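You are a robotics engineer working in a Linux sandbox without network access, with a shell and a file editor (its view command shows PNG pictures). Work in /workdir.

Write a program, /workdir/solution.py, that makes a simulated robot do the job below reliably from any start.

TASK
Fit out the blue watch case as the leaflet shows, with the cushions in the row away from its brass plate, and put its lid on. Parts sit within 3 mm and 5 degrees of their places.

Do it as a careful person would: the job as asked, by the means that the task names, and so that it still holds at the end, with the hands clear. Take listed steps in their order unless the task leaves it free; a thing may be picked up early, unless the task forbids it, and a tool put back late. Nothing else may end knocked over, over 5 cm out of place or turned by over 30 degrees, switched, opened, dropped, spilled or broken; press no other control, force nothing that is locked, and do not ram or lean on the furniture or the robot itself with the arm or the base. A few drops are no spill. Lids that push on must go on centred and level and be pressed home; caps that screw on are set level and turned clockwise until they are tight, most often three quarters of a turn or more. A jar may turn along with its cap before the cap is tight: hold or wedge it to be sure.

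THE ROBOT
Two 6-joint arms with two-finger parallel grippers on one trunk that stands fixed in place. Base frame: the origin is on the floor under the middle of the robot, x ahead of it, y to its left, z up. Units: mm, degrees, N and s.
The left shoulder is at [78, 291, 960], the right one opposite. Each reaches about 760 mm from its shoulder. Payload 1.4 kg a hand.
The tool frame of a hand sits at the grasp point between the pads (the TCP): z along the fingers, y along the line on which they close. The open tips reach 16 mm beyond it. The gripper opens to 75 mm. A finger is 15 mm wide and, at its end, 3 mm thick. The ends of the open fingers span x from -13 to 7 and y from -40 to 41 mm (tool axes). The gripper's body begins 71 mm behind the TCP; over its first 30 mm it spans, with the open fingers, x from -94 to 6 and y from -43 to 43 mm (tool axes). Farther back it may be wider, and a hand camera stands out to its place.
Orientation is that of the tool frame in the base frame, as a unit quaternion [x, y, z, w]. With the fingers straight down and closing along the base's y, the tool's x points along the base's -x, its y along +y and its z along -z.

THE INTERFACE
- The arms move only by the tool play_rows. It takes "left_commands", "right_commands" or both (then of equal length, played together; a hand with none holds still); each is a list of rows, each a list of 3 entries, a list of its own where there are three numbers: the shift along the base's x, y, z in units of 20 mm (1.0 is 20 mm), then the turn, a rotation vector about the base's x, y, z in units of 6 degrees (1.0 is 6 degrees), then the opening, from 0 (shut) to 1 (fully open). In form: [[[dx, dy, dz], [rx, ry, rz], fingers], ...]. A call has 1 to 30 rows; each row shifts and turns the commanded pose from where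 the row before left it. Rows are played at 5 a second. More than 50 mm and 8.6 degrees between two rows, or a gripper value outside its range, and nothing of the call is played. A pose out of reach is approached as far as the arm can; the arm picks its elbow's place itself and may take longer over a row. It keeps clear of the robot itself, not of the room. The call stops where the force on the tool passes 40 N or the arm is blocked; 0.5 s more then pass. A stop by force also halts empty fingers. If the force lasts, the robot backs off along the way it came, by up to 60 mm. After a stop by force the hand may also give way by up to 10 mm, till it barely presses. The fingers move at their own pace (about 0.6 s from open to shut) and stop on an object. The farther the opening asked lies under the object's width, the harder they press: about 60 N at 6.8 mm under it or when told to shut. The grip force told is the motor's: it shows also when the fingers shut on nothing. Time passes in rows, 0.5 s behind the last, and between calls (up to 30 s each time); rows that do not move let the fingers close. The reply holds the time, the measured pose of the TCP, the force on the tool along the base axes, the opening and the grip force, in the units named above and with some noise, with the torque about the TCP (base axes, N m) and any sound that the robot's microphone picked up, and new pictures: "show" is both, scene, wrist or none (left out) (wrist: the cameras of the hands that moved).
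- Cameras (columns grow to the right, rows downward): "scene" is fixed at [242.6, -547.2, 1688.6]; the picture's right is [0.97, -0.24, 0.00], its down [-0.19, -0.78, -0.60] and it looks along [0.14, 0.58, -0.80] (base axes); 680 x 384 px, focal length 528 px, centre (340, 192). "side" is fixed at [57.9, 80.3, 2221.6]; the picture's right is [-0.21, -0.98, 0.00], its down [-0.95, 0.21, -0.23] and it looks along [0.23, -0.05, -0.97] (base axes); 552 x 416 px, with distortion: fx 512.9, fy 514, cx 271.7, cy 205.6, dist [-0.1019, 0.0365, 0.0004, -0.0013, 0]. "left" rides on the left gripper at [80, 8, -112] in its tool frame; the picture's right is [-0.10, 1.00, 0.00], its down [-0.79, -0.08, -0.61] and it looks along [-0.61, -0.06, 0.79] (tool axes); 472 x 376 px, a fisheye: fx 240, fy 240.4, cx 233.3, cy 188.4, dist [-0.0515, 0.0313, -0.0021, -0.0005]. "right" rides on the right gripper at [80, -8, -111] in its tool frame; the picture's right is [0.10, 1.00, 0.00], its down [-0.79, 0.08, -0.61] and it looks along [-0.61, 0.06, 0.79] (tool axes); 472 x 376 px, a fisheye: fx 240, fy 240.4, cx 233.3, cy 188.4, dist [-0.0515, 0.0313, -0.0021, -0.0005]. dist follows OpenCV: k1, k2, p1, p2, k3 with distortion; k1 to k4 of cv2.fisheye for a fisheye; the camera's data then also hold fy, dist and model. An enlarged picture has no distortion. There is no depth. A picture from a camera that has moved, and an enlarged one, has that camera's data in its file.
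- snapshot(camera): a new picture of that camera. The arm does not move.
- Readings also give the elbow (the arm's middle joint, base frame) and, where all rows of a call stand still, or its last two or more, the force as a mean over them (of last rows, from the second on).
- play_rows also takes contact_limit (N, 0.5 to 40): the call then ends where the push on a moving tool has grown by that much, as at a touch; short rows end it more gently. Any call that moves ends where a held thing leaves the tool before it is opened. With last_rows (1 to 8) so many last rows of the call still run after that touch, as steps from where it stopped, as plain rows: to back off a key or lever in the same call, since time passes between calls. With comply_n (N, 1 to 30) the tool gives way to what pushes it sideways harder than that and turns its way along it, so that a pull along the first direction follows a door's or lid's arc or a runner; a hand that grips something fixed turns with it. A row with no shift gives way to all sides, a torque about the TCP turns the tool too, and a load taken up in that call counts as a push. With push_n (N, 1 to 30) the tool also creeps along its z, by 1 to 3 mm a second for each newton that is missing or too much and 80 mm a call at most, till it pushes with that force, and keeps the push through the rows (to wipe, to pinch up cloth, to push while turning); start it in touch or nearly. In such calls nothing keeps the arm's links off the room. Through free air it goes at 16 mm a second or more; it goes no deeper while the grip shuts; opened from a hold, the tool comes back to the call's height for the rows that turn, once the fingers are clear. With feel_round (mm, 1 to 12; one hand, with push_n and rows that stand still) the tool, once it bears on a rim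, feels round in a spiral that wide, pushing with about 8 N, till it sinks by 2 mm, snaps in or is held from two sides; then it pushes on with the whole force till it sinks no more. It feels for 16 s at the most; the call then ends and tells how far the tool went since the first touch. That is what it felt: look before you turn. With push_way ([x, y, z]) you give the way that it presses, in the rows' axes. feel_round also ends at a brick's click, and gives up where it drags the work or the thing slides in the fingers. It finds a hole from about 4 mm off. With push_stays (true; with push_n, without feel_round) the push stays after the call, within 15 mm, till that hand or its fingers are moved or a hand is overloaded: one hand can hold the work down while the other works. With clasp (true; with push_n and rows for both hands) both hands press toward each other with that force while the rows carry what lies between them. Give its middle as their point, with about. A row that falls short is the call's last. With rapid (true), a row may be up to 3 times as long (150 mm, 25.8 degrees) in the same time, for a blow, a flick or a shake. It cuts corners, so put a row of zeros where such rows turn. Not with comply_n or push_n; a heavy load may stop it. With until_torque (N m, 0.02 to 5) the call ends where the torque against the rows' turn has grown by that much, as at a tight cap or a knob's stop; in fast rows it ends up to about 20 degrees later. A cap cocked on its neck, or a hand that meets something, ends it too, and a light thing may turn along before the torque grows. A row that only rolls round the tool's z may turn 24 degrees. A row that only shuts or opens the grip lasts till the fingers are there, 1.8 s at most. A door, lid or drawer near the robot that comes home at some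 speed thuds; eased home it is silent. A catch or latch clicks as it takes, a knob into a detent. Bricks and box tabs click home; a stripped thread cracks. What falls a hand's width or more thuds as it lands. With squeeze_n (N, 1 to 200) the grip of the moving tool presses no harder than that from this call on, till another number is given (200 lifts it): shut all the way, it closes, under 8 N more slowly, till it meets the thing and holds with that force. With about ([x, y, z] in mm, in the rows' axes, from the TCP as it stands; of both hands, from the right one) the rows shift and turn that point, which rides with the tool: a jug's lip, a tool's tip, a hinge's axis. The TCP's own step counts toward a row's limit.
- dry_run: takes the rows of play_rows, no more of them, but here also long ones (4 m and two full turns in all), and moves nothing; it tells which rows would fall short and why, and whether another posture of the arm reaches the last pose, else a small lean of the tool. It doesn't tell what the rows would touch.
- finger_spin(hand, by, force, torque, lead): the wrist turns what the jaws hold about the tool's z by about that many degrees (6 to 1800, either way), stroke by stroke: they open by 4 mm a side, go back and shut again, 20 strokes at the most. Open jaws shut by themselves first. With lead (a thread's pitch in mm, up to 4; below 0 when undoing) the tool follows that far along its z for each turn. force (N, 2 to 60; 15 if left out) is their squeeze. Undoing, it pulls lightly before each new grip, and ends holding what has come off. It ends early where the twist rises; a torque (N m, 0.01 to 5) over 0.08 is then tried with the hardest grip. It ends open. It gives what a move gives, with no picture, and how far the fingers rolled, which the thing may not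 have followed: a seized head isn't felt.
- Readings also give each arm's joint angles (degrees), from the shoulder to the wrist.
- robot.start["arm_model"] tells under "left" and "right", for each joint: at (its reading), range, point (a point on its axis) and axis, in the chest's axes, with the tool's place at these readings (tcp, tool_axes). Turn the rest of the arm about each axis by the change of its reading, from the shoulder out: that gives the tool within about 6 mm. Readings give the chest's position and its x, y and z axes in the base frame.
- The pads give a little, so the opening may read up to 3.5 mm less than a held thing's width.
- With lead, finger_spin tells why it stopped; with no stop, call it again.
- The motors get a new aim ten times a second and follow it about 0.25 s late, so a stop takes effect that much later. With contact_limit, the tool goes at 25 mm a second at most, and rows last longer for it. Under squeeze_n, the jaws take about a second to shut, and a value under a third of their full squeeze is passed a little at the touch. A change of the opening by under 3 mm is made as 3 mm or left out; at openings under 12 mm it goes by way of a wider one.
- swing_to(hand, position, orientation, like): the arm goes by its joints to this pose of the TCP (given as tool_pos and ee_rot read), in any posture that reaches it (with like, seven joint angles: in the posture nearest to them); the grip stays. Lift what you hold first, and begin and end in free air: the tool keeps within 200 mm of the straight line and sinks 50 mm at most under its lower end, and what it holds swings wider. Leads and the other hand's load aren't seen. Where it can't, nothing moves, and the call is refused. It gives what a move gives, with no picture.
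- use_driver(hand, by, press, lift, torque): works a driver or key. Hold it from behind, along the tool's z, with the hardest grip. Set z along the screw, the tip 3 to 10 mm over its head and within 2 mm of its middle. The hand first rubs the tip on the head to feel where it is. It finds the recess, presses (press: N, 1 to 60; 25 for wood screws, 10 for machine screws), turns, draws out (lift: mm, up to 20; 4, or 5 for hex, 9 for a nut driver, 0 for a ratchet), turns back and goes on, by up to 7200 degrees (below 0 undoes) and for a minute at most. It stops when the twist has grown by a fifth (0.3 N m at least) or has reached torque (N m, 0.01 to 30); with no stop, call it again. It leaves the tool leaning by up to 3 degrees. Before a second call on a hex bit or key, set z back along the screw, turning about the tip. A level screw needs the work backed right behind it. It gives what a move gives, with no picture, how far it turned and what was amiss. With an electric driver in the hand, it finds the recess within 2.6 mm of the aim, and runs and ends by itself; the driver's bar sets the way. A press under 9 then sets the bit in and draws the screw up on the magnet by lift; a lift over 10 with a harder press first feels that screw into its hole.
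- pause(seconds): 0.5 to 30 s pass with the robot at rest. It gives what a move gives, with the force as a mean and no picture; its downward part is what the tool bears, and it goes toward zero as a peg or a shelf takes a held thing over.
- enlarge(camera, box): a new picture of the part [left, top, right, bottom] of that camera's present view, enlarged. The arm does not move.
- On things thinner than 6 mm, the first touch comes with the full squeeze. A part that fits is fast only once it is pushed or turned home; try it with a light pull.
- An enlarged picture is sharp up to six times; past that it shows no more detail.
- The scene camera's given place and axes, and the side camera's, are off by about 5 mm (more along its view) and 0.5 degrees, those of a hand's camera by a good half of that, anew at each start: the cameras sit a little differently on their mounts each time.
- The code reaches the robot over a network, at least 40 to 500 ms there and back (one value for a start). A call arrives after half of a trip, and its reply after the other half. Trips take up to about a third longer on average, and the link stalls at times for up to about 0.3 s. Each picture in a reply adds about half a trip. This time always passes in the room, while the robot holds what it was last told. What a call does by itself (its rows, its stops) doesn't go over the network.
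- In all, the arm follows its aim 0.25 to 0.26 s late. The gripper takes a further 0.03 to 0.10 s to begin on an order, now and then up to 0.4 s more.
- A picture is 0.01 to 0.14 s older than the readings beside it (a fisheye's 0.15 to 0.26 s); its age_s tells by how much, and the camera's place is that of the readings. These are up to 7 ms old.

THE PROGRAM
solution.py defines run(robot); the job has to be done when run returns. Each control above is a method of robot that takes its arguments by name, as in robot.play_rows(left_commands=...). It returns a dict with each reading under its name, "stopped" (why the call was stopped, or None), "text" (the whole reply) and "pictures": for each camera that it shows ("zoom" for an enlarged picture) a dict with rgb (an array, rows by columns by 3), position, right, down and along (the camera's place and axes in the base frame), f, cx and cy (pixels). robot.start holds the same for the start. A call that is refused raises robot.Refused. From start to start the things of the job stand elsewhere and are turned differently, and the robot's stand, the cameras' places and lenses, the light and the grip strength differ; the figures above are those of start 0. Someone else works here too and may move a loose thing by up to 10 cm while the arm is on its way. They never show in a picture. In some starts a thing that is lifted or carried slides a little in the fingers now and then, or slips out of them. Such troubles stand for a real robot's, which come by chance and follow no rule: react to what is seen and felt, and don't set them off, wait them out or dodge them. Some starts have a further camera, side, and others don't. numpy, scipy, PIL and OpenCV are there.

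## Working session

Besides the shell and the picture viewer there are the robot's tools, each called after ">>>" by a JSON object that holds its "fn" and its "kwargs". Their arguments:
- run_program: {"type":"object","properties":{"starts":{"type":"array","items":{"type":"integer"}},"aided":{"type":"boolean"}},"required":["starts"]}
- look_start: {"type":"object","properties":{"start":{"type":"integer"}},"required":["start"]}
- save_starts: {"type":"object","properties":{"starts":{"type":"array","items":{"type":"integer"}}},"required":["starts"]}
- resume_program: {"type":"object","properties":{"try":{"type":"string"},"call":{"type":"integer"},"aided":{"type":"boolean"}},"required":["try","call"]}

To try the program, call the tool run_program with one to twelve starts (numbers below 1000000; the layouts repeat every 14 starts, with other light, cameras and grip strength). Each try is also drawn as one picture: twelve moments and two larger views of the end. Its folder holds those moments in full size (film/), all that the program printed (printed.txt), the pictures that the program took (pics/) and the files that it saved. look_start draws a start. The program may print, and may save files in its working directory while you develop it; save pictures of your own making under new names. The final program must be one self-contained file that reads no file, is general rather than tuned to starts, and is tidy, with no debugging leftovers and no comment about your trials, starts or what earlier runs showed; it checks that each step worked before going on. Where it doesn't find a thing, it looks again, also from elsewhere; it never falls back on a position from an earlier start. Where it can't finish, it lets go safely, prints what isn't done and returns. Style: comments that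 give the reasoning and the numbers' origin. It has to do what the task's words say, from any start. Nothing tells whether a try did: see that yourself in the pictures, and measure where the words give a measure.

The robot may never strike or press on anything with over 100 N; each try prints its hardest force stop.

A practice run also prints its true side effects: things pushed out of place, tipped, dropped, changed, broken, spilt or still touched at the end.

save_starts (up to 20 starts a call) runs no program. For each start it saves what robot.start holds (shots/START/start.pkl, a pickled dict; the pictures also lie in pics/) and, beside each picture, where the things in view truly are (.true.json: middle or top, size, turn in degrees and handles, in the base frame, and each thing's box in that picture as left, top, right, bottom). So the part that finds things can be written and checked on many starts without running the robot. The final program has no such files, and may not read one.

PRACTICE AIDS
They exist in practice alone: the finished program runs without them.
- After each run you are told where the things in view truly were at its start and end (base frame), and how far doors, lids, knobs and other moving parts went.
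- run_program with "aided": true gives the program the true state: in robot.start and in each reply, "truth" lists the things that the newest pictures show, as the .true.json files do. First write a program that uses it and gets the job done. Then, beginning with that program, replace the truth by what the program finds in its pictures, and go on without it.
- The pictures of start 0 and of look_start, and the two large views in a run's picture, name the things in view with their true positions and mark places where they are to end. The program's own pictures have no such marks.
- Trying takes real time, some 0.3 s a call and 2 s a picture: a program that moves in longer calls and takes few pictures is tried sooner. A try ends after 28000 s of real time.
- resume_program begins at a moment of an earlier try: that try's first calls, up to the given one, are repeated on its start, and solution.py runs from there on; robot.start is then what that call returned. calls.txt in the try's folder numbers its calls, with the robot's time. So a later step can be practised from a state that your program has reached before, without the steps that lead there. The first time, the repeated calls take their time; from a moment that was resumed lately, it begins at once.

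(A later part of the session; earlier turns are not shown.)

```bash
cd /workdir; cat src/find.py; cat pl.py; cat runs/031_start401/printed.txt | head -30; ls runs/031_start401 runs/031_start401/pics runs/031_start403/pics | head -80
```

```text
from world import *
# ------------------------------------------------------------------------------------------------
# Finding a thing whose place is unknown: colour proposes places, the edges decide
# ------------------------------------------------------------------------------------------------

CELL = 3.0      # mm, of the plan view
PLAN = np.stack(np.meshgrid(np.arange(150, 960, CELL), np.arange(-560, 720, CELL), indexing='ij'), 2)
SYMMETRY = {'pad': 90, 'coffer': 90, 'holder': 360}     # the others look alike after half a turn
SMALL = ('cushion', 'roll', 'pad', 'coffer')
FOUND, SURE = 0.65, 0.8     # shares of fitting edges; a wrong pose mostly gives under 0.5


def on_plan(picture, image, height):
    """An image laid out on the level plane at that height above the table."""
    uv, inside = picture.pixels(np.dstack([PLAN, np.full(PLAN.shape[:2], TABLE_Z + height)]))
    return sample(image, uv), inside


class Colours:
    """A picture's colours, balanced on the cutting mat, and which of its pixels show the hand."""

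    def __init__(self, picture):
        self.picture, hand = picture, picture.hand
        uv = np.stack(np.meshgrid(*map(np.arange, picture.size // 2)), 2) * 2.0
        owner = cast(picture.camera[:3, 3], picture.rays(uv.reshape(-1, 2)), hand.fingers + [hand.palm])[1]
        self.free = cv2.resize((owner < 0).reshape(uv.shape[:2]).astype(np.float32), tuple(picture.size))
        smooth = cv2.GaussianBlur(picture.rgb, (0, 0), 0.7)
        seen, inside = on_plan(picture, np.dstack([smooth, self.free]), 0)
        table = seen[inside & (seen[..., 3] > 0.5) & (PLAN[..., 0] > 280) & (PLAN[..., 0] < 700), :3]
        mat = np.array(COLOURS['mat'], float)
        for _ in range(8):      # the commonest colour near the mat's
            weight = np.exp(-0.5 * norm((features(table) - features(mat)) / [0.25, 0.12, 0.06]) ** 2)
            mat = (weight @ table + mat) / (weight.sum() + 1)
        self.features = features(smooth * (COLOURS['mat'] / mat))
        ground = sum(np.exp(-0.5 * norm((self.features - features(COLOURS[paint])) / spread) ** 2)
                     for paint, spread in (('mat', [0.3, 0.06, 0.04]), ('wood', [0.3, 0.12, 0.08])))
        seen, inside = on_plan(picture, np.dstack([ground, self.free]), 0)
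        self.ground = (inside & (seen > [0.4, 0.5]).all(2)).astype(np.float32)

    def likeness(self, paint, seen=None):
        """From 0 to 1: could the pixels show that paint, in shade or light, in glare or blurred with the mat?"""
        seen = self.features if seen is None else seen
        top = np.array(COLOURS[PAINTS[paint]], float)
        misses = [norm((seen - look) / np.r_[0.25, [0.07 + 0.2 * norm(look[1:])] * 2])
                  for look in features([0.46 * top, 0.7 * top, top, top + 50, 0.6 * top + 35])]
        return np.exp(-0.5 * np.min(misses, 0) ** 2).astype(np.float32)

    def shown(self, family):
        """The share of these things that lies in the picture and is not behind the hand."""
        spread = np.array(corners(*[(0.1, 0.3, 0.5, 0.7, 0.9)] * 3))
        points = [apply(thing.T, thing.shape.low + spread * (thing.shape.high - thing.shape.low)) for thing in family]
        uv, inside = self.picture.pixels(np.array(points))
        return np.mean(sample(self.free, uv) * inside)

    def covered(self, world, family, count):
        """Of so many spots round these things, those that should show them, with their paints and normals."""
        picture, bodies = self.picture, world.bodies(self.picture.hand)
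        uv = picture.pixels(np.vstack([apply(thing.T, thing.shape.points) for thing in family]))[0]
        uv = world.rng.uniform(*np.clip([uv.min(0), uv.max(0)], 0, picture.size - 1), (count, 2))
        _, owner, paint, normal = cast(picture.camera[:3, 3], picture.rays(uv), bodies)
        own = np.isin(owner, [bodies.index(thing) for thing in family])
        return sample(self.features, uv[None])[0][own], sample(picture.rgb, uv[None])[0][own], paint[own], normal[own]

    def agreement(self, world, family):
        """How well the pixels that these things should cover have their colours."""
        seen, _, paint, _ = self.covered(world, family, 500)
        return sum(self.likeness(p, seen[paint == p]).sum() for p in set(paint)) / (len(paint) + 1)

    def unexplained(self, world, thing):
        """What a thing's paints and the light on its faces leave over of its pixels, as a logarithm."""
        _, rgb, paint, normal = self.covered(world, [thing], 10000)
        causes = np.c_[normal, paint[:, None] == np.arange(len(PAINTS))]
        return np.log(np.mean(norm(rgb - causes @ np.linalg.lstsq(causes, rgb, rcond=None)[0])))

    def plate_side(self, world, case):
        """A vector toward the side of the case that shows the brass plate, or away from a side that is plain blue."""
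        eye, found = self.picture.camera[:3, 3], np.zeros(3)
        for side in both(1):
            points = apply(case.T, corners((-14, 0, 14), (side * 67.5,), (13, 16, 19)))
            rays, outward = unit(points - eye), side * case.T[:3, 1]
            uv, inside = self.picture.pixels(points)
            shown = inside & (rays @ outward < -0.25)
            shown &= cast(eye, rays, world.bodies(self.picture.hand))[0] > norm(points - eye) - 2
            seen = sample(self.features, uv[None])[0]
            brass, blue = (self.likeness(PAINTS.index(paint), seen) for paint in ('brass', 'blue'))
            found += outward * np.mean(shown * (brass - blue / 2))
        return found


def proposals(colours, family, turns):
    """Likely places (x, y, yaw) of a family that now stands at the origin, by its colours from above."""
    points = np.vstack([apply(thing.T, thing.shape.points) for thing in family])
    half = int(norm(points[:, :2]).max() / CELL) + 6
    grid = np.stack(np.meshgrid(*[np.arange(-3 * half - 1, 3 * half + 2) * CELL / 3] * 2, indexing='ij'), 2)
    eye = UP * 20000
    spots = np.dstack([grid, np.full(grid.shape[:2], TABLE_Z + 20)]).reshape(-1, 3)
    paints = cast(eye, unit(spots - eye), family)[2].reshape(grid.shape[:2])
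    window = maximum_filter(paints > 0, 29)
    contrast, filled = np.zeros((2, len(turns)) + PLAN.shape[:2], np.float32)

    def matched(plan, kernel, yaw):
        turned = cv2.warpAffine(kernel, cv2.getRotationMatrix2D((3 * half + 1,) * 2, yaw, 1), kernel.shape)
        coarse = cv2.resize(turned, (2 * half + 1,) * 2, interpolation=cv2.INTER_AREA) * 9
        return cv2.filter2D(plan, -1, coarse, borderType=cv2.BORDER_CONSTANT)

    for paint in np.unique(paints[paints > 0]):
        # A painted solid is seen with its sides, so it is looked for somewhat under its top.
        highest = max((apply(thing.T, solid.points)[:, 2] for thing in family for solid in thing.shape.solids
                       if solid.paint == paint), key=np.max)
        plan, inside = on_plan(colours.picture, np.dstack([colours.likeness(paint), colours.free]),
                               0.7 * highest.max() + 0.3 * highest.min() - TABLE_Z)
        plan = np.where(inside & (plan[..., 1] > 0.5), plan[..., 0], 0.2)     # what is hidden may be either
        painted = paints == paint
        around = window & ~maximum_filter(painted, 9)
        for k, yaw in enumerate(turns):
            filled[k] += matched(plan, painted / np.count_nonzero(paints), yaw)
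            if PAINTS[paint] != 'grey':     # which is too like the mat to stand out
                contrast[k] += matched(plan, painted / painted.sum() - around / around.sum(), yaw)
    score = contrast * filled ** 2
    best = score.max(0) * (cv2.blur(colours.ground, (2 * half + 15,) * 2) > 0.15)      # on the table only
    best *= norm(PLAN - colours.picture.camera[:2, 3]) < 480        # farther off, a cushion is under 20 pixels wide
    peaks = np.argwhere((best == maximum_filter(best, 11)) & (best > max(0.02, 0.15 * best.max())))
    return [(*PLAN[i, j], turns[score[:, i, j].argmax()]) for i, j in sorted(peaks, key=lambda at: -best[tuple(at)])]


def level(shift, turn):
    """Spreads for a thing that rests on something level."""
    return np.array([shift, shift, 0.1, 0.1, 0.1, turn])


def find(world, colours, thing):
    """Look for a thing all over the picture, and enter it if it is there."""
    picture, period = colours.picture, SYMMETRY.get(thing.kind, 180)
    before = world.save()
    others = [other for other in world.known() if other.kind == thing.kind or thing.kind in SMALL and not other.parent]

    def vacant(place):
        """No other thing stands there."""
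        places = [(apply(inv(other.T), np.r_[place[:2], TABLE_Z]), other.shape) for other in others]
        return all((abs(local[:2]) > np.maximum(shape.high[:2], 15)).any() for local, shape in places)

    # Of the turns that look alike, those nearest to the last one seen are tried: the case's two ends differ.
    first = 0 if thing.last_seen is None else yaw_of(thing.last_seen) - period / 2
    thing.local = pose(UP * TABLE_Z)
    family, small = world.family(thing), thing.kind in SMALL
    places = list(filter(vacant, proposals(colours, family, first + np.arange(0, period, 10))))
    best, state = FOUND, before
    for x, y, yaw in places[:8]:
        # The colours tell little about a small thing's turn, or which way round the holder stands.
        for turn in range(0, period, 45 if small else 180):
            world.restore(before)
            world.set(thing, pose([x, y, TABLE_Z], yaw=yaw + turn), None, level(5, 12) if small else level(7, 4))
            world.tie(thing, picture)
            if colours.shown(family) < 0.7:
                continue
            world.fit(picture, family)
            share, count = world.match(picture, family)
            if (share > best and count > (15 if small else 50) and vacant(thing.T[:, 3])
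                    and colours.agreement(world, family) > 0.35):
                best, state = share, world.save()
        if best > (FOUND if small else SURE):      # a big thing can half fit when it is laid across itself
            break
    world.restore(state)
    return state is not before
"""Planning only: pl.py solution_file layouts..."""
import sys,types,os,pickle,json,glob
import numpy as np
os.makedirs('/tmp/pl',exist_ok=True); os.chdir('/tmp/pl')
m=types.ModuleType('sol'); sys.modules['sol']=m; exec(compile(open(sys.argv[1]).read(),'solution.py','exec'),m.__dict__)
globals().update({k:v for k,v in m.__dict__.items() if not k.startswith('_') and k not in('run','print','m')})
src=open('/workdir/fake.py').read(); exec(src[src.index('KIND='):src.index('class Robot')])
for lay in map(int,sys.argv[2:]):
    R=types.SimpleNamespace(start=pickle.load(open(f'/workdir/shots/{lay}/start.pkl','rb'))); job=Job(R); W=job.world
    for k,T in truth(lay):
        if 'divider' in k: continue
        t=next(t for t in W.things if t.kind==k and t.local is None); t.local=T; t.sightings=2
    pl=[t for f in glob.glob(f'/workdir/shots/{lay}/pics/*.true.json') for t in json.load(open(f))['things'] if t['name']=='watch case']
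    job.planner=Planner(W,job.case); out=[]; tot=0
    for i in range(30):
        if len(job.seated)==14: break
        try: mv=job.next_move()
        except Trouble as e: out.append('FAIL '+str(e)); break
        out.append(f"{mv.thing.kind[:3]}{'' if mv.seat is not None else '*'}{mv.hand.kind[0]}{mv.cost:.0f}")
        if mv.seat is None: mv.thing.local,mv.thing.parent=mv.goal,None
        else: mv.thing.local,mv.thing.parent=mv.goal,job.case; job.seated[mv.seat]=mv; tot+=mv.cost
    print(lay,len(out),round(tot),' '.join(out),flush=True)
Setback: the case has been moved.
Setback: no hand can take the long divider to its place.
Setback: no hand can take the long divider to its place.
Setback: no hand can take the long divider to its place.
Setback: no hand can take the long divider to its place.
Setback: no hand can take the long divider to its place.
Setback: no hand can take the long divider to its place.
Setback: no hand can take the long divider to its place.
Setback: no hand can take the long divider to its place.
Setback: no hand can take the long divider to its place.
Setback: no hand can take the long divider to its place.
Setback: no hand can take the long divider to its place.
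Setback: no hand can take the long divider to its place.
Setback: no hand can take the long divider to its place.
Setback: no hand can take the long divider to its place.
Setback: no hand can take the long divider to its place.
Not in place: long divider, short divider, short divider, short divider, cushion, cushion, cushion, cushion, roll, roll, roll, pad, coffer, lid.
runs/031_start401:
calls.txt
film
film.png
pics
printed.txt
solution.py

runs/031_start401/pics:
000_left.json
000_left.png
000_right.json
000_right.png
000_scene.json
000_scene.png
000_side.json
000_side.png
005_left.json
005_left.png
009_left.json
009_left.png
014_right.json
014_right.png
018_right.json
018_right.png
023_right.json
023_right.png
027_right.json
027_right.png
031_right.json
031_right.png
042_left.json
042_left.png

runs/031_start403/pics:
000_left.json
000_left.png
000_right.json
000_right.png
000_scene.json
000_scene.png
000_side.json
000_side.png
005_left.json
005_left.png
009_left.json
009_left.png
014_right.json
014_right.png
018_right.json
018_right.png
022_right.json
022_right.png
026_right.json
026_right.png
031_left.json
031_left.png
035_left.json
035_left.png
039_left.json
039_left.png
044_left.json
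044_left.png
049_right.json
049_right.png
053_right.json
053_right.png
060_left.json
060_left.png
064_left.json
064_left.png
069_right.json
069_right.png
072_right.json
072_right.png
077_right.json
077_right.png
081_right.json
081_right.png
086_left.json
```

```bash
cd /workdir; cat build.py; cat devwrap.py; cat runs/031_start401/calls.txt | cut -c1-150 | tail -30; cat f1.py
```

```text
"""build.py final | build.py dev [stop=N] [resume=path]"""
import sys, re
mods = ['geo', 'shapes', 'kin', 'vis', 'world', 'find', 'fall', 'plan', 'arm', 'fit', 'job']
parts = [re.sub(r'^from \w+ import \*\n', '', open(f'/workdir/src/{m}.py').read(), flags=re.M).strip('\n') for m in mods]
text = '\n\n\n'.join(parts) + '\n'
opt = dict(a.split('=') for a in sys.argv[2:])
if sys.argv[1] == 'final':
    text = re.sub(r'^ *dbg\w*\(.*\n', '', text, flags=re.M)
else:
    text += f"\nSKIP = [{opt.get('skip', '')}]\nMAX_CALLS = {opt.get('calls', 1100)}\nSTOP_AFTER = {opt.get('stop')}\nRESUME = {('/workdir/' + opt['resume']) if 'resume' in opt else None!r}\n" + open('/workdir/devwrap.py').read()
    if 'exp' in opt: text += open('/workdir/' + opt['exp']).read()
compile(text, 'solution.py', 'exec')
open('/workdir/solution.py', 'w').write(text)
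print(len(text.split('\n')), 'lines')


# ---- development only
import pickle, time, os, sys, traceback, glob
np.set_printoptions(precision=1, suppress=True, linewidth=200)
_LOG = open('dbg.txt', 'a', buffering=1)
class _Robot:
    def __init__(s, robot, n=0):
        s.r, s.n, s.start, s.Refused, s.t = robot, n, robot.start, robot.Refused, robot.start.get('t', 0); s.calls = []; s.last = robot.start
    def __getattr__(s, name):
        if name.startswith('__'): raise AttributeError(name)
        def call(**kw):
            s.n += 1
            if s.n > MAX_CALLS: dbg('PRINT too many calls'); raise SystemExit
            r = getattr(s.r, name)(**kw)
            s.t = r.get('t', s.t)
            if name != 'snapshot': s.last = r
            s.calls.append((s.n, name, kw, {k: v for k, v in r.items() if k != 'pictures'}))
            if r.get('stopped'): dbg('STOPPED', r['stopped'])
            for line in r.get('text', '').split('\n'):
                if 'sound' in line.lower() or 'heard' in line.lower(): dbg('SOUND', line)
            return r
        return call
    def __reduce__(s): return (_get_robot, ())
def _get_robot(): return _R
def dbg(*a):
    print(f'{_R.n:4d} {_R.t:6.1f}', *[round(float(x), 2) if isinstance(x, (float, np.floating)) else tuple(round(float(y), 2) for y in x) if isinstance(x, tuple) else x for x in a], file=_LOG)
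def dbg_error(e):
    if not isinstance(e, Trouble): dbg('PRINT ERROR', traceback.format_exc()); _print('UNEXPECTED', repr(e))
def dbg_force(arm):
    return np.array(_R.last.get(arm.side + '_mean force', _R.last[arm.side + '_ft_force']))
_print = print
def print(*a, **k):
    if 'file' not in k: _print(f'{_R.n:4d} {_R.t:6.1f} PRINT', *a, file=_LOG)
    _print(*a, **k)
_held = [None]
def dbg_held(arm, picture=None):
    if not arm: return
    if picture is None: _held[0] = arm.load.local
    else: dbg('  held', twist_to(_held[0], arm.load.local), arm.world.match(picture, [arm.load]), 'gap', arm.hand.gap)
def dbg_step(f, stage, tag='step'):
    h = f.in_case(f.foot)[:, 2]; T = inv(f.case.T) @ f.thing.T
    e = (apply(T, f.foot) - apply(f.target(*stage), f.foot)); o = np.argsort(apply(f.goal, f.foot) @ f.low)
    dbg('    ' + tag, tuple(stage), 'h', round(h.min(), 1), round(h.max(), 1), 'R', round(f.arm.resistance(f.free), 1), np.round(f.arm.felt - f.free, 2).tolist(), 'low', e[o[-1], :2], 'high', e[o[0], :2])
def dbg_refit(thing, better, share, count, new_share, new_count, old):
    if better or thing.parent is None or not isinstance(thing.parent, Hand): dbg('refit', 'TAKEN' if better else 'no', thing.kind, thing.sightings, (share, count), (new_share, new_count), twist_to(old, thing.local))
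def dbg_move(m):
    dbg('=== MOVE', m.thing.kind, m.hand.kind, 'lean', round(np.degrees(np.arccos(-m.local[2, 2]))), 'seat', m.seat, 'cost', m.cost, 'from', m.thing.T[:3, 3], 'to', m.goal[:3, 3], 'wall', round(time.time() - _T0))
def dbg_look(job, arm):
    W, pic = job.world, job.picture
    im = cv2.resize(pic.rgb[..., ::-1].astype(np.uint8), None, fx=2, fy=2, interpolation=cv2.INTER_CUBIC)
    B = W.bodies(pic.hand); L = Lines(pic, B, B[:-1])
    if len(L.uv):
        L.scan(3); pl, w = L.nearest(np.zeros(len(L.uv)), 1.5)
        for uv, p, ww in zip(L.uv, pl, w):
            c = (0, 255, 0) if ww > 0.25 and abs(p) < 0.6 else (0, 255, 255) if ww > 0.25 and abs(p) < 1.2 else (0, 0, 255)
            cv2.circle(im, tuple(np.rint(((uv + .5) * 2 - .5) * 16).astype(int)), 14, c, -1, cv2.LINE_AA, 4)
    cv2.imwrite(f'o{_R.n:04d}.jpg', im, [1, 88])
def dbg_checkpoint(job, tag=''):
    keep = job.__dict__.pop('picture', None), job.__dict__.pop('colours', None)
    shapes = [(n, n.shape) for n in job.world.nodes + [f for h in job.world.hands for f in h.fingers + [h.palm]]]
    for n, _ in shapes: n.shape = None
    with open(f'ck{_R.n:04d}.pkl', 'wb') as f: _Pickler(f).dump(job)
    for n, s in shapes: n.shape = s
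    job.picture, job.colours = keep
    pickle.dump(_R.calls, open('calls.pkl', 'wb'))
    dbg('checkpoint', tag)
    if len(job.seated) or 0 in SKIP and job.move:
        for k in SKIP: 
            job.seated[k] = Move(0, None, Node('cushion'), 0, None, k); job.seated[k].thing = Node('none')
    if STOP_AFTER is not None and len(job.seated) >= STOP_AFTER: raise SystemExit
_sits = Job.sits
Job.sits = lambda s, m, *a: True if m.thing.kind == 'none' else _sits(s, m, *a)
class _Pickler(pickle.Pickler):
    def persistent_id(s, o):
        if isinstance(o, type) and globals().get(o.__name__) is o and o.__module__ == Job.__module__: return o.__name__
        if isinstance(o, _Robot): return '_R'
class _Unpickler(pickle.Unpickler):
    def persistent_load(s, name): return globals()[name]
def run(robot):
    global _R, _T0
    _R, _T0 = _Robot(robot), time.time()
    pickle.dump(dict(robot.start, pictures={k: v for k, v in robot.start['pictures'].items() if k in ('left', 'right')}), open('start.pkl', 'wb'))
    try:
        if RESUME:
            _R.n = int(RESUME[-8:-4]); job = _Unpickler(open(RESUME, 'rb')).load()
            for n in job.world.nodes + [f for h in job.world.hands for f in h.fingers + [h.palm]]: n.shape = SHAPES.get(n.kind)
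        else:
            job = Job(_R)
        job.run()
    except SystemExit:
        pass
    except BaseException:
        dbg(traceback.format_exc()); print(traceback.format_exc()[-600:])
    dbg('END wall', round(time.time() - _T0))
    pickle.dump(_R.calls, open('calls.pkl', 'wb'))
36 79.4 s pause
37 80.5 s pause
38 82.8 s pause
39 84.0 s pause
40 86.2 s pause
41 87.4 s pause
42 89.7 s pause
43 90.8 s pause
44 93.0 s pause
45 94.1 s pause
46 96.4 s pause
47 97.6 s pause
48 99.8 s pause
49 101.0 s pause
50 103.2 s pause
51 104.3 s pause
52 106.6 s pause
53 107.8 s pause
54 110.1 s pause
55 111.2 s pause
56 112.4 s pause
57 114.6 s pause
58 115.8 s pause
59 118.1 s pause
60 119.3 s pause
61 121.5 s pause
62 122.7 s pause
63 124.9 s pause
64 126.1 s pause
65 129.6 s play_rows
"""Offline: fallen-thing search on recorded pictures. scenes() yields (name, job, kinds)."""
import sys,pickle,glob,time,cv2,numpy as np
from replay import module
from inhand import pic, load
from ut import mont
M=module('/workdir/solution.py'); np.set_printoptions(precision=1,suppress=True,linewidth=200)
def setpic(job,d,n,side,C):
    W=job.world; hand=job.arms[side].hand; D=pic(d,n,side); W.moved(hand,M.camera_pose(D)@M.inv(hand.mount)); hand.set_gap(C[n-1][3][side+'_finger_gap'])
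    job.picture=M.Picture(D,hand); W.fit(job.picture,W.known()+hand.fingers); job.colours=M.Colours(job.picture)
def views(run,ck,last,forget=()):
    d='/workdir/runs/'+run; C={c[0]:c for c in pickle.load(open(d+'/calls.pkl','rb'))}
    for n in range(ck,last+1):
        if n in C and C[n][1]=='snapshot':
            job=load(M,d,ck)
            for t in job.world.things:
                if t.local is not None and (isinstance(t.parent,M.Hand) or getattr(t,'dropped',0) or t.kind in forget): job.world.forget(t)
            setpic(job,d,n,C[n][2]['camera'],C); yield n,job
def draw(job,things,box=None,z=3):
    P,W=job.picture,job.world; im=cv2.resize(P.rgb[...,::-1].astype(np.uint8),None,fx=z,fy=z,interpolation=cv2.INTER_CUBIC)
    L=M.Lines(P,W.bodies(P.hand),things)
    if len(L.uv):
        L.scan(3); pl,w=L.nearest(np.zeros(len(L.uv)),1.5)
        for uv,p,ww in zip(L.uv,pl,w): cv2.circle(im,tuple(np.rint(((uv+.5)*z-.5)*16).astype(int)),16,(0,255,0) if ww>.25 and abs(p)<1.2 else (0,0,255),-1,cv2.LINE_AA,4)
    c=np.clip(P.pixels(M.apply(things[0].T,things[0].shape.centre))[0],box,P.size-box).astype(int)*z
    return im[c[1]-box*z:c[1]+box*z,c[0]-box*z:c[0]+box*z].copy()
```

View /workdir/runs/031_start401/film.png

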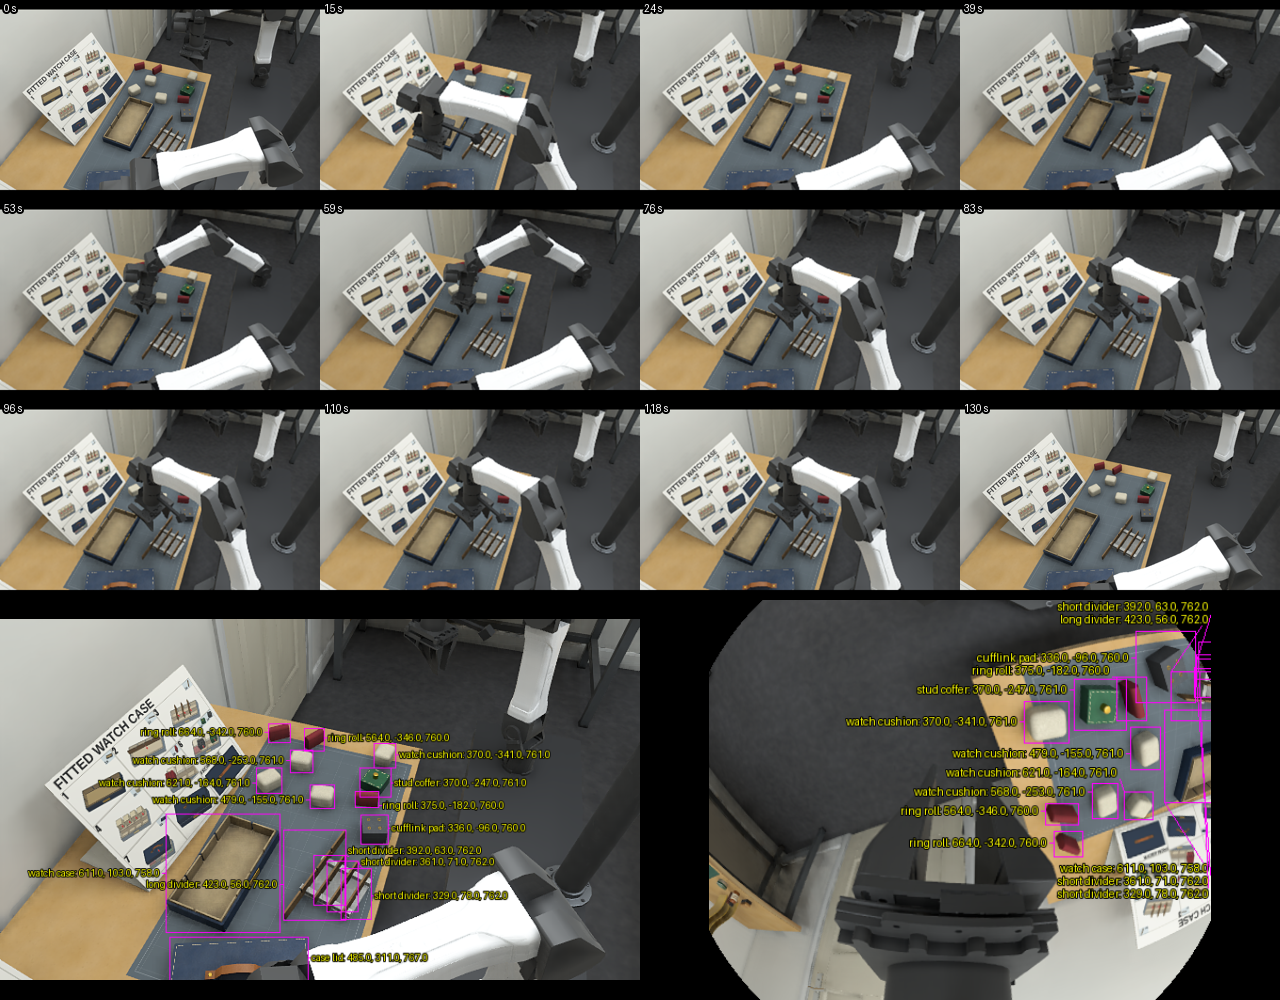

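```bash
cd /workdir; python3 build.py dev stop=1 calls=75
```

```text
2327 lines
```

>>> {"fn": "run_program", "kwargs": {"starts": [401,403]}}

```text
start 401: the program ran to its end; ended at 146 s after 75 calls; force stops 0; side effects: case long is still touched; picture: runs/032_start401/film.png
truly, at the start (base frame, mm): watch case middle [569.0, 21.0, 758.0], turned -94.0 degrees; long divider middle [423.0, 56.0, 762.0], turned -103.0 degrees; short divider middle [392.0, 63.0, 762.0], turned -103.0 degrees; short divider middle [361.0, 71.0, 762.0], turned -103.0 degrees; short divider middle [329.0, 78.0, 762.0], turned -103.0 degrees; watch cushion middle [479.0, -155.0, 761.0], turned -82.0 degrees; watch cushion middle [370.0, -341.0, 761.0], turned 172.0 degrees; watch cushion middle [621.0, -164.0, 761.0], turned 144.0 degrees; watch cushion middle [568.0, -253.0, 761.0], turned -85.0 degrees; ring roll middle [375.0, -182.0, 760.0], turned -78.0 degrees; ring roll middle [564.0, -346.0, 760.0], turned -30.0 degrees; ring roll middle [664.0, -342.0, 760.0], turned 129.0 degrees; cufflink pad middle [336.0, -96.0, 760.0], turned 18.0 degrees; stud coffer middle [370.0, -247.0, 761.0], turned -14.0 degrees; case lid middle [485.0, 311.0, 767.0], turned 21.0 degrees; thumb nut middle [400.0, 475.0, 747.0], turned -90.0 degrees
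truly, at the end (base frame, mm): watch case middle [522.0, 50.0, 758.0], turned -101.0 degrees; long divider middle [523.0, 50.0, 765.0], turned -101.0 degrees; short divider middle [391.0, 63.0, 762.0], turned -103.0 degrees; short divider middle [360.0, 71.0, 762.0], turned -103.0 degrees; short divider middle [328.0, 78.0, 762.0], turned -103.0 degrees; watch cushion middle [479.0, -155.0, 761.0], turned -82.0 degrees; watch cushion middle [370.0, -341.0, 761.0], turned 172.0 degrees; watch cushion middle [621.0, -164.0, 761.0], turned 144.0 degrees; watch cushion middle [568.0, -253.0, 761.0], turned -85.0 degrees; ring roll middle [375.0, -182.0, 760.0], turned -78.0 degrees; ring roll middle [564.0, -346.0, 760.0], turned -30.0 degrees; ring roll middle [664.0, -342.0, 760.0], turned 129.0 degrees; cufflink pad middle [336.0, -96.0, 760.0], turned 18.0 degrees; stud coffer middle [370.0, -247.0, 761.0], turned -14.0 degrees; case lid middle [485.0, 311.0, 767.0], turned 21.0 degrees; divider holder middle [375.0, 67.0, 749.0], turned -103.0 degrees

start 403: the program ran to its end; ended at 142 s after 75 calls; force stops 0; side effects: none; picture: runs/032_start403/film.png
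truly, at the start (base frame, mm): watch case middle [669.0, -6.0, 758.0], turned -124.0 degrees; long divider middle [591.0, 122.0, 762.0], turned -131.0 degrees; short divider middle [567.0, 143.0, 762.0], turned -131.0 degrees; short divider middle [543.0, 164.0, 762.0], turned -131.0 degrees; short divider middle [518.0, 185.0, 762.0], turned -131.0 degrees; watch cushion middle [582.0, -173.0, 761.0], turned -128.0 degrees; watch cushion middle [675.0, -351.0, 761.0], turned -26.0 degrees; watch cushion middle [482.0, -156.0, 761.0], turned -98.0 degrees; watch cushion middle [476.0, -343.0, 761.0], turned 124.0 degrees; ring roll middle [349.0, 34.0, 760.0], turned -157.0 degrees; ring roll middle [335.0, -161.0, 760.0], turned 156.0 degrees; ring roll middle [407.0, -84.0, 760.0], turned -72.0 degrees; cufflink pad middle [426.0, 65.0, 760.0], turned -96.0 degrees; stud coffer middle [299.0, -95.0, 761.0], turned 135.0 degrees; case lid middle [792.0, 222.0, 767.0], turned -41.0 degrees
truly, at the end (base frame, mm): watch case middle [669.0, -6.0, 758.0], turned -124.0 degrees; long divider middle [591.0, 122.0, 762.0], turned -131.0 degrees; short divider middle [567.0, 143.0, 762.0], turned -131.0 degrees; short divider middle [543.0, 164.0, 762.0], turned -131.0 degrees; short divider middle [518.0, 185.0, 762.0], turned -131.0 degrees; watch cushion middle [582.0, -173.0, 761.0], turned -128.0 degrees; watch cushion middle [675.0, -351.0, 761.0], turned -26.0 degrees; watch cushion middle [482.0, -156.0, 761.0], turned -98.0 degrees; watch cushion middle [476.0, -343.0, 761.0], turned 124.0 degrees; ring roll middle [349.0, 34.0, 760.0], turned -157.0 degrees; ring roll middle [335.0, -161.0, 760.0], turned 156.0 degrees; ring roll middle [407.0, -84.0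, 760.0], turned -72.0 degrees; cufflink pad middle [426.0, 65.0, 760.0], turned -96.0 degrees; stud coffer middle [299.0, -95.0, 761.0], turned 135.0 degrees; case lid middle [792.0, 222.0, 767.0], turned -41.0 degrees; divider holder middle [555.0, 153.0, 749.0], turned -131.0 degrees
Setback: not found: lid.
```

```bash
cd /workdir; head -60 runs/032_start401/dbg.txt | cut -c1-220; echo; head -60 runs/032_start403/dbg.txt | cut -c1-220; ls runs/032_start403
```

```text
   0    0.0 checkpoint 
  11   27.7 plate [-9.1  0.6 -0. ]
  14   33.4 plate [-15.1   1.1  -0. ]
  17   38.1 refit no pad 0 (0.62, 16.93) (0.61, 17.17) [-0.2  0.7  0.  -0.  -0.  -1.5]
  17   38.1 plate [-21.9   1.6  -0. ]
  20   42.9 plate [-28.8   2.1  -0. ]
  20   42.9 === MOVE case left lean 20 seat None cost -21.43 from [568.3  13.5 740.1] to [522.9  45.7 740.1] wall 58
  25   56.1 plate [-28.8   2.1  -0. ]
  27   60.3 grip error [-1.1 -1.4  3.2 -0.1 -0.1 -0.1] [-0.1  0.   0. ]
  30   63.4 plate [-28.8   2.1  -0. ]
  30   63.4 gap 9.8 8.5 in hand [ 0.8  0.9 -1.  -0.3 -0.2 -0.1]
  31   66.9 put down at [ 2.1 -1.  -1.  -0.1  0.4  0.3]
  35   71.2 plate [-28.8   2.1  -0. ]
  35   71.2 checkpoint 
  35   71.2 === MOVE long divider right lean 20 seat 0 cost 1.21 from [423.9  50.7 747.9] to [0. 0. 6.] wall 97
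  39   88.0 plate [-28.8   2.1  -0. ]
  41   92.3 grip error [-0.7  0.3  0.9  0.4 -0.3  0.1] [ 0. -0.  0.]
  44   94.7 plate [-28.8   2.1  -0. ]
  44   94.7 gap 3.1 4.0 in hand [ 1.4 -0.2  0.7  0.2  1.   0.1]
  48  100.7   held [-0.   0.   0.  -0.1 -0.   0. ] (0.8, 32.14) gap 3.1
  48  100.7 plate [-28.8   2.1  -0. ]
  51  104.4   held [-0.  0.  0. -0. -0. -0.] (0.85, 30.56) gap 3.1
  51  104.4 plate [-28.8   2.1  -0. ]
  52  106.9     step (45.0, 0.68, 1.0) h 46.3 64.1 R 0.1 [-0.17, 0.0, -0.03] low [2.3 1.7] high [ 2.3 -0. ]
  53  108.8     step (42.0, 0.68, 1.0) h 44.2 63.6 R 0.7 [0.26, 0.04, -0.04] low [0.1 1.6] high [0.3 1.2]
  54  110.7     step (39.0, 0.68, 1.0) h 42.4 62.3 R 0.4 [0.44, 0.0, 0.0] low [-0.8  2. ] high [-0.6  1.5]
  55  112.8     step (36.0, 0.68, 1.0) h 39.1 58.1 R 1.0 [0.67, -0.02, -0.04] low [-1.2  1.6] high [-1.1  1.2]
  56  114.8     step (33.0, 0.68, 1.0) h 33.8 53.1 R 1.1 [0.54, 0.0, -0.07] low [-0.9  0. ] high [-0.8  0. ]
  57  116.7     step (30.5, 0.34, 1.0) h 32.0 51.1 R 0.7 [0.58, 0.02, 0.0] low [-0.4  0.4] high [-0.4  0.8]
  58  118.6     step (28.0, -0.01, 1.0) h 27.9 45.6 R 0.9 [0.53, -0.01, -0.05] low [ 0.3 -0.6] high [ 0.3 -0.5]
  59  120.3     step (25.5, -0.35, 1.0) h 25.5 42.4 R 1.0 [0.51, -0.03, -0.06] low [ 0.5 -0.5] high [ 0.4 -0.8]
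  60  122.0     step (23.0, -0.7, 1.0) h 23.2 40.4 R 1.0 [0.69, 0.03, -0.02] low [ 0.7 -0.5] high [ 0.7 -0.8]
  60  122.0   dip True 23.2 [-0.6  0. ] 0.68
  61  123.6     step (23.0, 0.9, 1.0) h 19.6 37.9 R 0.6 [0.09, 0.01, -0.06] low [-0.5 -0.4] high [-0.5 -0.2]
  62  125.3     step (23.0, 2.5, 1.0) h 19.8 38.2 R 0.6 [0.47, 0.02, 0.01] low [-1.3  0.3] high [-1.2  0.6]
  64  126.5   held [-0.  0.  0. -0.  0.  0.] (0.71, 23.18) gap 3.1
  64  126.5 plate [-28.8   2.1  -0. ]
  66  130.5     step (22.0, 2.5, 0.89) h 19.3 37.7 R 0.5 [0.1, 0.03, -0.04] low [-1.5  0.2] high [-1.4 -0.2]
  67  132.1     step (21.0, 2.5, 0.78) h 22.3 38.4 R 0.7 [0.18, 0.03, -0.06] low [-1.8  0.5] high [-1.7  0. ]
  68  133.8     step (20.0, 2.5, 0.68) h 22.2 36.7 R 0.7 [0.39, 0.02, -0.03] low [-1.7  0.4] high [-1.6 -0.2]
  69  135.5     step (19.0, 2.5, 0.57) h 21.2 32.4 R 1.4 [0.43, 0.1, -0.07] low [-1.3  0.2] high [-1.3  0. ]
  70  137.2     step (18.0, 2.5, 0.46) h 19.3 28.7 R 1.1 [0.77, 0.03, -0.02] low [-0.9  0.6] high [-0.9  0.7]
  71  138.9     step (17.0, 2.5, 0.35) h 16.7 24.4 R 0.7 [0.42, 0.01, -0.03] low [-1.1  0.7] high [-1.1 -0.2]
  71  138.9   level True 24.42 [-0.  0.] 2.5
  72  140.6     step (14.71, 2.26, 0.3) h 15.0 21.3 R 0.7 [0.42, 0.02, -0.03] low [-0.7  0.5] high [-0.6 -0.1]
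  73  142.3     step (12.43, 2.02, 0.25) h 13.6 17.3 R 1.0 [0.63, 0.01, -0.04] low [-0.4  0.4] high [-0.4  0.1]
  74  144.1     step (10.14, 1.79, 0.2) h 11.5 15.2 R 0.8 [0.64, -0.01, -0.01] low [-0.3  0.1] high [-0.3  0.2]
  75  146.0     step (7.86, 1.55, 0.15) h 8.4 12.4 R 1.0 [0.64, -0.03, -0.03] low [-0.2  0. ] high [-0.2 -0.6]
  76  146.0 PRINT too many calls
  76  146.0 END wall 212

   0    0.0 checkpoint 
  17   41.9 plate [-6.6  4.5 -0. ]
  20   47.2 plate [-6.6  4.5 -0. ]
  24   54.1 plate [-12.6   8.5  -0. ]
  28   60.6 plate [-17.2  11.7  -0. ]
  31   65.9 plate [-22.3  15.   -0.1]
  34   71.2 plate [-22.3  15.   -0.1]
  38   79.7 plate [-22.3  15.   -0.1]
  41   84.7 plate [-22.3  15.   -0.1]
  41   84.7 PRINT Setback: not found: lid.
  41   84.7 checkpoint 
  48   95.8 plate [-22.3  15.   -0.1]
  51  100.1 plate [-26.9  18.2  -0.1]
  55  108.5 plate [-26.9  18.2  -0.1]
  58  112.9 plate [-26.9  18.2  -0.1]
  62  118.6 plate [-33.4  22.5  -0.1]
  65  123.9 plate [-33.4  22.5  -0.1]
  69  130.6 plate [-40.3  27.2  -0.2]
  72  136.2 plate [-45.5  30.6  -0.2]
  75  141.6 plate [-50.6  34.1  -0.3]
  76  141.6 PRINT too many calls
  76  141.6 END wall 193
calls.pkl
calls.txt
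ck0000.pkl
ck0041.pkl
dbg.txt
film
film.png
o0004.jpg
o0007.jpg
o0011.jpg
o0014.jpg
o0017.jpg
o0020.jpg
o0024.jpg
o0028.jpg
o0031.jpg
o0034.jpg
o0038.jpg
o0041.jpg
o0048.jpg
o0051.jpg
o0055.jpg
o0058.jpg
o0062.jpg
o0065.jpg
o0069.jpg
o0072.jpg
o0075.jpg
pics
printed.txt
solution.py
start.pkl
```

```bash
cd /workdir; python3 ut.py v/a403.png 3 0.55 runs/032_start403/o0004.jpg runs/032_start403/o0007.jpg runs/032_start403/o0024.jpg runs/032_start403/o0028.jpg runs/032_start403/o0031.jpg runs/032_start403/o0034.jpg; cat src/world.py
```

```text
from vis import *
from kin import *
# ------------------------------------------------------------------------------------------------
# The world: one Kalman filter holds where every thing is and how each hand's readings err
# ------------------------------------------------------------------------------------------------


class Node:
    """Something with a pose on its parent. Its unknowns are a twist along the parent's axes."""

    def __init__(self, kind, local=None, parent=None, unknowns=6):
        self.kind, self.shape = kind, SHAPES.get(kind)
        self.local, self.parent = local, parent
        self.unknowns, self.slot = unknowns, slice(0, 0)
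        self.sightings, self.last_seen = 0, None
        self.lead = 0.0     # by how much the pictures favour this way up over the other

    @property
    def T(self):
        return self.local if self.parent is None else self.parent.T @ self.local

    @property
    def fallen(self):
        """Loose, and not upright on the table."""
        return self.parent is None and (self.T[2, 2] < 0.995 or self.T[2, 3] > TABLE_Z + 3)

    def line(self):
        """Itself and everything that it rides on."""
        return [self] + (self.parent.line() if self.parent else [])

    def basis(self):
        """The twist along the base's axes that each unknown causes."""
        return np.kron(np.eye(2), self.parent.T[:3, :3]) if self.parent else np.eye(6)

    def correct(self, change):
        self.local = nudged(self.local, change)


class Hand(Node):
    """Where a hand truly is: its reading plus an error that is learnt from its camera's pictures."""

    # Spreads of the error's parts, from the robot's description: a rest that changes from posture to
    # posture, the six joints' zeros, sag in four joints, the camera's mount, the arm's foot.
    REST = np.array([1.2] * 3 + [0.4] * 3)
    SPREADS = np.r_[REST, 0.5, 1, 1, 2, 2, 2, 1, 1, 2, 2, [3] * 3, [1] * 3, [3] * 3]

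    def __init__(self, side, read, camera):
        super().__init__(side, read, unknowns=len(self.SPREADS))
        self.mount, self.error = inv(read) @ camera, np.zeros(self.unknowns)
        self.jaws = Node('jaws', np.eye(4), self)
        self.fingers = [Node(kind, np.eye(4), self.jaws, 0) for kind in ('finger -', 'finger +')]
        self.palm = Node('palm', np.eye(4), self.jaws, 0)
        self.set_reading(read)

    def effects(self, read):
        """For readings: the twist of the tool that each unknown causes."""
        points, axes = (np.stack(np.broadcast_arrays(*each), -2) for each in posture(self.kind, read)[:2])
        joints = np.concatenate([np.cross(axes, read[..., None, :3, 3] - points) * np.pi / 180, axes], -1)
        load = dot(np.cross(apply(read, np.array([[-44, 0, -110]])) - points, -UP), axes) / 300     # the hand's weight
        mount = np.swapaxes(np.kron(np.eye(2), read[..., :3, :3]), -1, -2)
        shifts = np.broadcast_to(np.eye(6), mount.shape)
        parts = [shifts, joints, (joints * load[..., None])[..., 1:5, :], mount, shifts[..., :3, :]]
        return np.swapaxes(np.concatenate(parts, -2), -1, -2)

    def set_reading(self, read):
        self.read, self.effect = read, self.effects(read)
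        self.correct(0)

    def set_gap(self, gap):
        self.gap = gap
        for finger, side in zip(self.fingers, both(1)):
            finger.local = pose([0, side * gap / 2, 0])

    def basis(self):
        return self.effect

    def correct(self, change):
        self.error = self.error + change
        self.local = nudged(self.read, self.effect @ self.error)

    def reading_for(self, jaws, rounds=3):
        """What the arm has to read for its jaws to be at those poses."""
        read = wanted = jaws @ inv(self.jaws.local)
        for _ in range(rounds):
            read = nudged(wanted, -self.effects(read) @ self.error)
        return read

    def spare(self, jaws):
        """The reach that is left at those poses of the jaws. Only near cases are worked out exactly."""
        spare = posture(self.kind, jaws)[2]
        near = (spare > -20) & (spare < 60)
        if near.any():
            spare[near] = posture(self.kind, self.reading_for(jaws[near], 1))[2]
        return spare


class World:
    def __init__(self, hands, things):
        self.hands, self.things = hands, things
        self.nodes = hands + [hand.jaws for hand in hands] + things
        ends = np.cumsum([node.unknowns for node in self.nodes])
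        for node, end in zip(self.nodes, ends):
            node.slot = slice(end - node.unknowns, end)
        self.cover = np.eye(ends[-1]) * 1e-4
        for hand in hands:
            self.loosen(hand, Hand.SPREADS)
            self.loosen(hand.jaws, [3] * 3 + [0.3] * 3)     # the camera sits this far off its given place
        self.rng = np.random.default_rng(0)

    def known(self):
        return [thing for thing in self.things if all(node.local is not None for node in thing.line())]

    def family(self, node):
        """The node and the things that ride on it."""
        return [thing for thing in self.known() if node in thing.line()]

    def bodies(self, hand):
        return self.known() + hand.fingers + [hand.palm]

    def loosen(self, node, spreads):
        """Make a node less sure: by one spread for each unknown, or along each of some twists."""
        twists = np.diag(spreads) if np.ndim(spreads) == 1 else spreads
        self.cover[node.slot, node.slot] += twists.T @ twists

    def set(self, thing, T, parent, spreads):
        """Put a thing at a pose, on a new parent, and forget what was known of it."""
        thing.parent, thing.local, thing.lead = parent, T if parent is None else inv(parent.T) @ T, 0.1
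        self.cover[thing.slot] = self.cover[:, thing.slot] = 0
        self.loosen(thing, np.maximum(spreads, 0.01))

    @staticmethod
    def forget(thing):
        thing.last_seen, thing.parent, thing.local, thing.sightings = thing.T, None, None, 0

    def tie(self, thing, picture):
        """A thing that was placed by a picture shares that hand's error, sliding on the table along its ray."""
        hand, at = picture.hand, thing.T[:3, 3]
        ray, effect = at - picture.camera[:3, 3], hand.basis()
        shift = effect[:3] + np.cross(effect[3:].T, at - hand.T[:3, 3]).T * np.pi / 180
        twist = np.vstack([shift - np.outer(ray / ray[2], shift[2]), np.outer(UP, effect[5])])
        link = np.eye(len(self.cover))
        link[thing.slot, hand.slot] = twist
        self.cover = link @ self.cover @ link.T

    def moved(self, hand, read):
        """A new reading. The rest of the hand's error is a new one after some 150 mm of travel."""
        way = twist_to(hand.read, read)
        kept = np.exp(-(norm(way[:3]) + 3 * norm(way[3:])) / 150)
        rest = slice(hand.slot.start, hand.slot.start + 6)
        self.cover[rest] *= kept
        self.cover[:, rest] *= kept
        self.cover[rest, rest] += np.diag((1 - kept ** 2) * Hand.REST ** 2)
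        hand.error = hand.error * np.r_[[kept] * 6, np.ones(hand.unknowns - 6)]
        hand.set_reading(read)

    def save(self):
        return self.cover.copy(), [dict(vars(node)) for node in self.nodes]

    def restore(self, saved):
        self.cover = saved[0].copy()
        for node, state in zip(self.nodes, saved[1]):
            vars(node).update(state)

    def jacobian(self, lines, bodies):
        """Pixels across each line for every unknown: what carries the body, less what carries the camera."""
        J = np.zeros((len(lines.X), len(self.cover)))
        for node in self.nodes:
            sign = np.array([node in body.line() for body in bodies])[lines.owner] - 1.0 * (node is lines.picture.hand)
            if sign.any():
                J[:, node.slot] = sign[:, None] * lines.jacobian(node.T) @ node.basis()
        return J

    def fit(self, picture, matched):
        """Bring the edges of these bodies onto the picture; the filter shares out the corrections."""
        bodies, root = self.bodies(picture.hand), np.linalg.cholesky(self.cover)
        total, information, narrowing = np.zeros(len(root)), np.eye(len(root)), 1.0
        for stage in range(4):
            lines = Lines(picture, bodies, matched)
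            if len(lines.X) < 8:
                break
            J = self.jacobian(lines, bodies) @ root
            width = narrowing * np.percentile(norm(J), 80)
            if stage < 2 and width > 1.0:
                # Too unsure to take the nearest steps: search the six ways in which it is most unsure.
                lines.scan(min(3 * width, 50))
                ways = np.linalg.eigh(J.T @ J)[1][:, -6:] * narrowing
                step = ways @ lines.search(J @ ways, self.rng)
                narrowing = 0.25
            else:
                lines.scan(4)
                step, information = self.refine(lines, bodies, J, -total)
                narrowing = 0.0
            total += step
            for node in self.nodes:
                if node.local is not None:
                    node.correct((root @ step)[node.slot])
            if narrowing == 0 and abs(J @ step).max() < 0.7:
                break
        self.cover = root @ np.linalg.solve(information, root.T)

    @staticmethod
    def refine(lines, bodies, J, prior):
        """Robust least squares. A body that mostly misses its steps is not there, and gets no say."""
        step = np.zeros(len(prior))
        trust = np.array([0.2 if body.unknowns == 0 else 1.0 for body in bodies])   # the fingers' shape is rough
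        for spread in (2.0, 1.5, 1.2, 1.2):
            place, score = lines.nearest(J @ step, spread)
            weight = score * lines.clean / (1 + ((place - J @ step) / (0.5 * spread)) ** 2)
            held, offered = (np.bincount(lines.owner, w, len(bodies)) for w in (weight, lines.clean))
            # Errors along one body's edges are alike, so more than 80 points tell no more.
            say = trust * np.clip(held / (offered + 1e-9) / 0.3, 0, 1) ** 2 / (1 + held / 80)
            weight *= say[lines.owner] / 0.5 ** 2       # a step is placed to half a pixel
            information = J.T @ (J * weight[:, None]) + np.eye(len(prior))
            step = np.linalg.solve(information, J.T @ (weight * place) + prior)
        return step, information

    def match(self, picture, matched):
        """The share of these bodies' visible edge points that lie on fitting steps, and their number."""
        lines = Lines(picture, self.bodies(picture.hand), matched)
        if len(lines.X) < 8:
            return 0.0, 0.0
        lines.scan(2)
        place, score = lines.nearest(np.zeros(len(lines.X)), 1.2)
        return np.average((score > 0.25) & (abs(place) < 1.2), weights=lines.clean), lines.clean.sum()
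```

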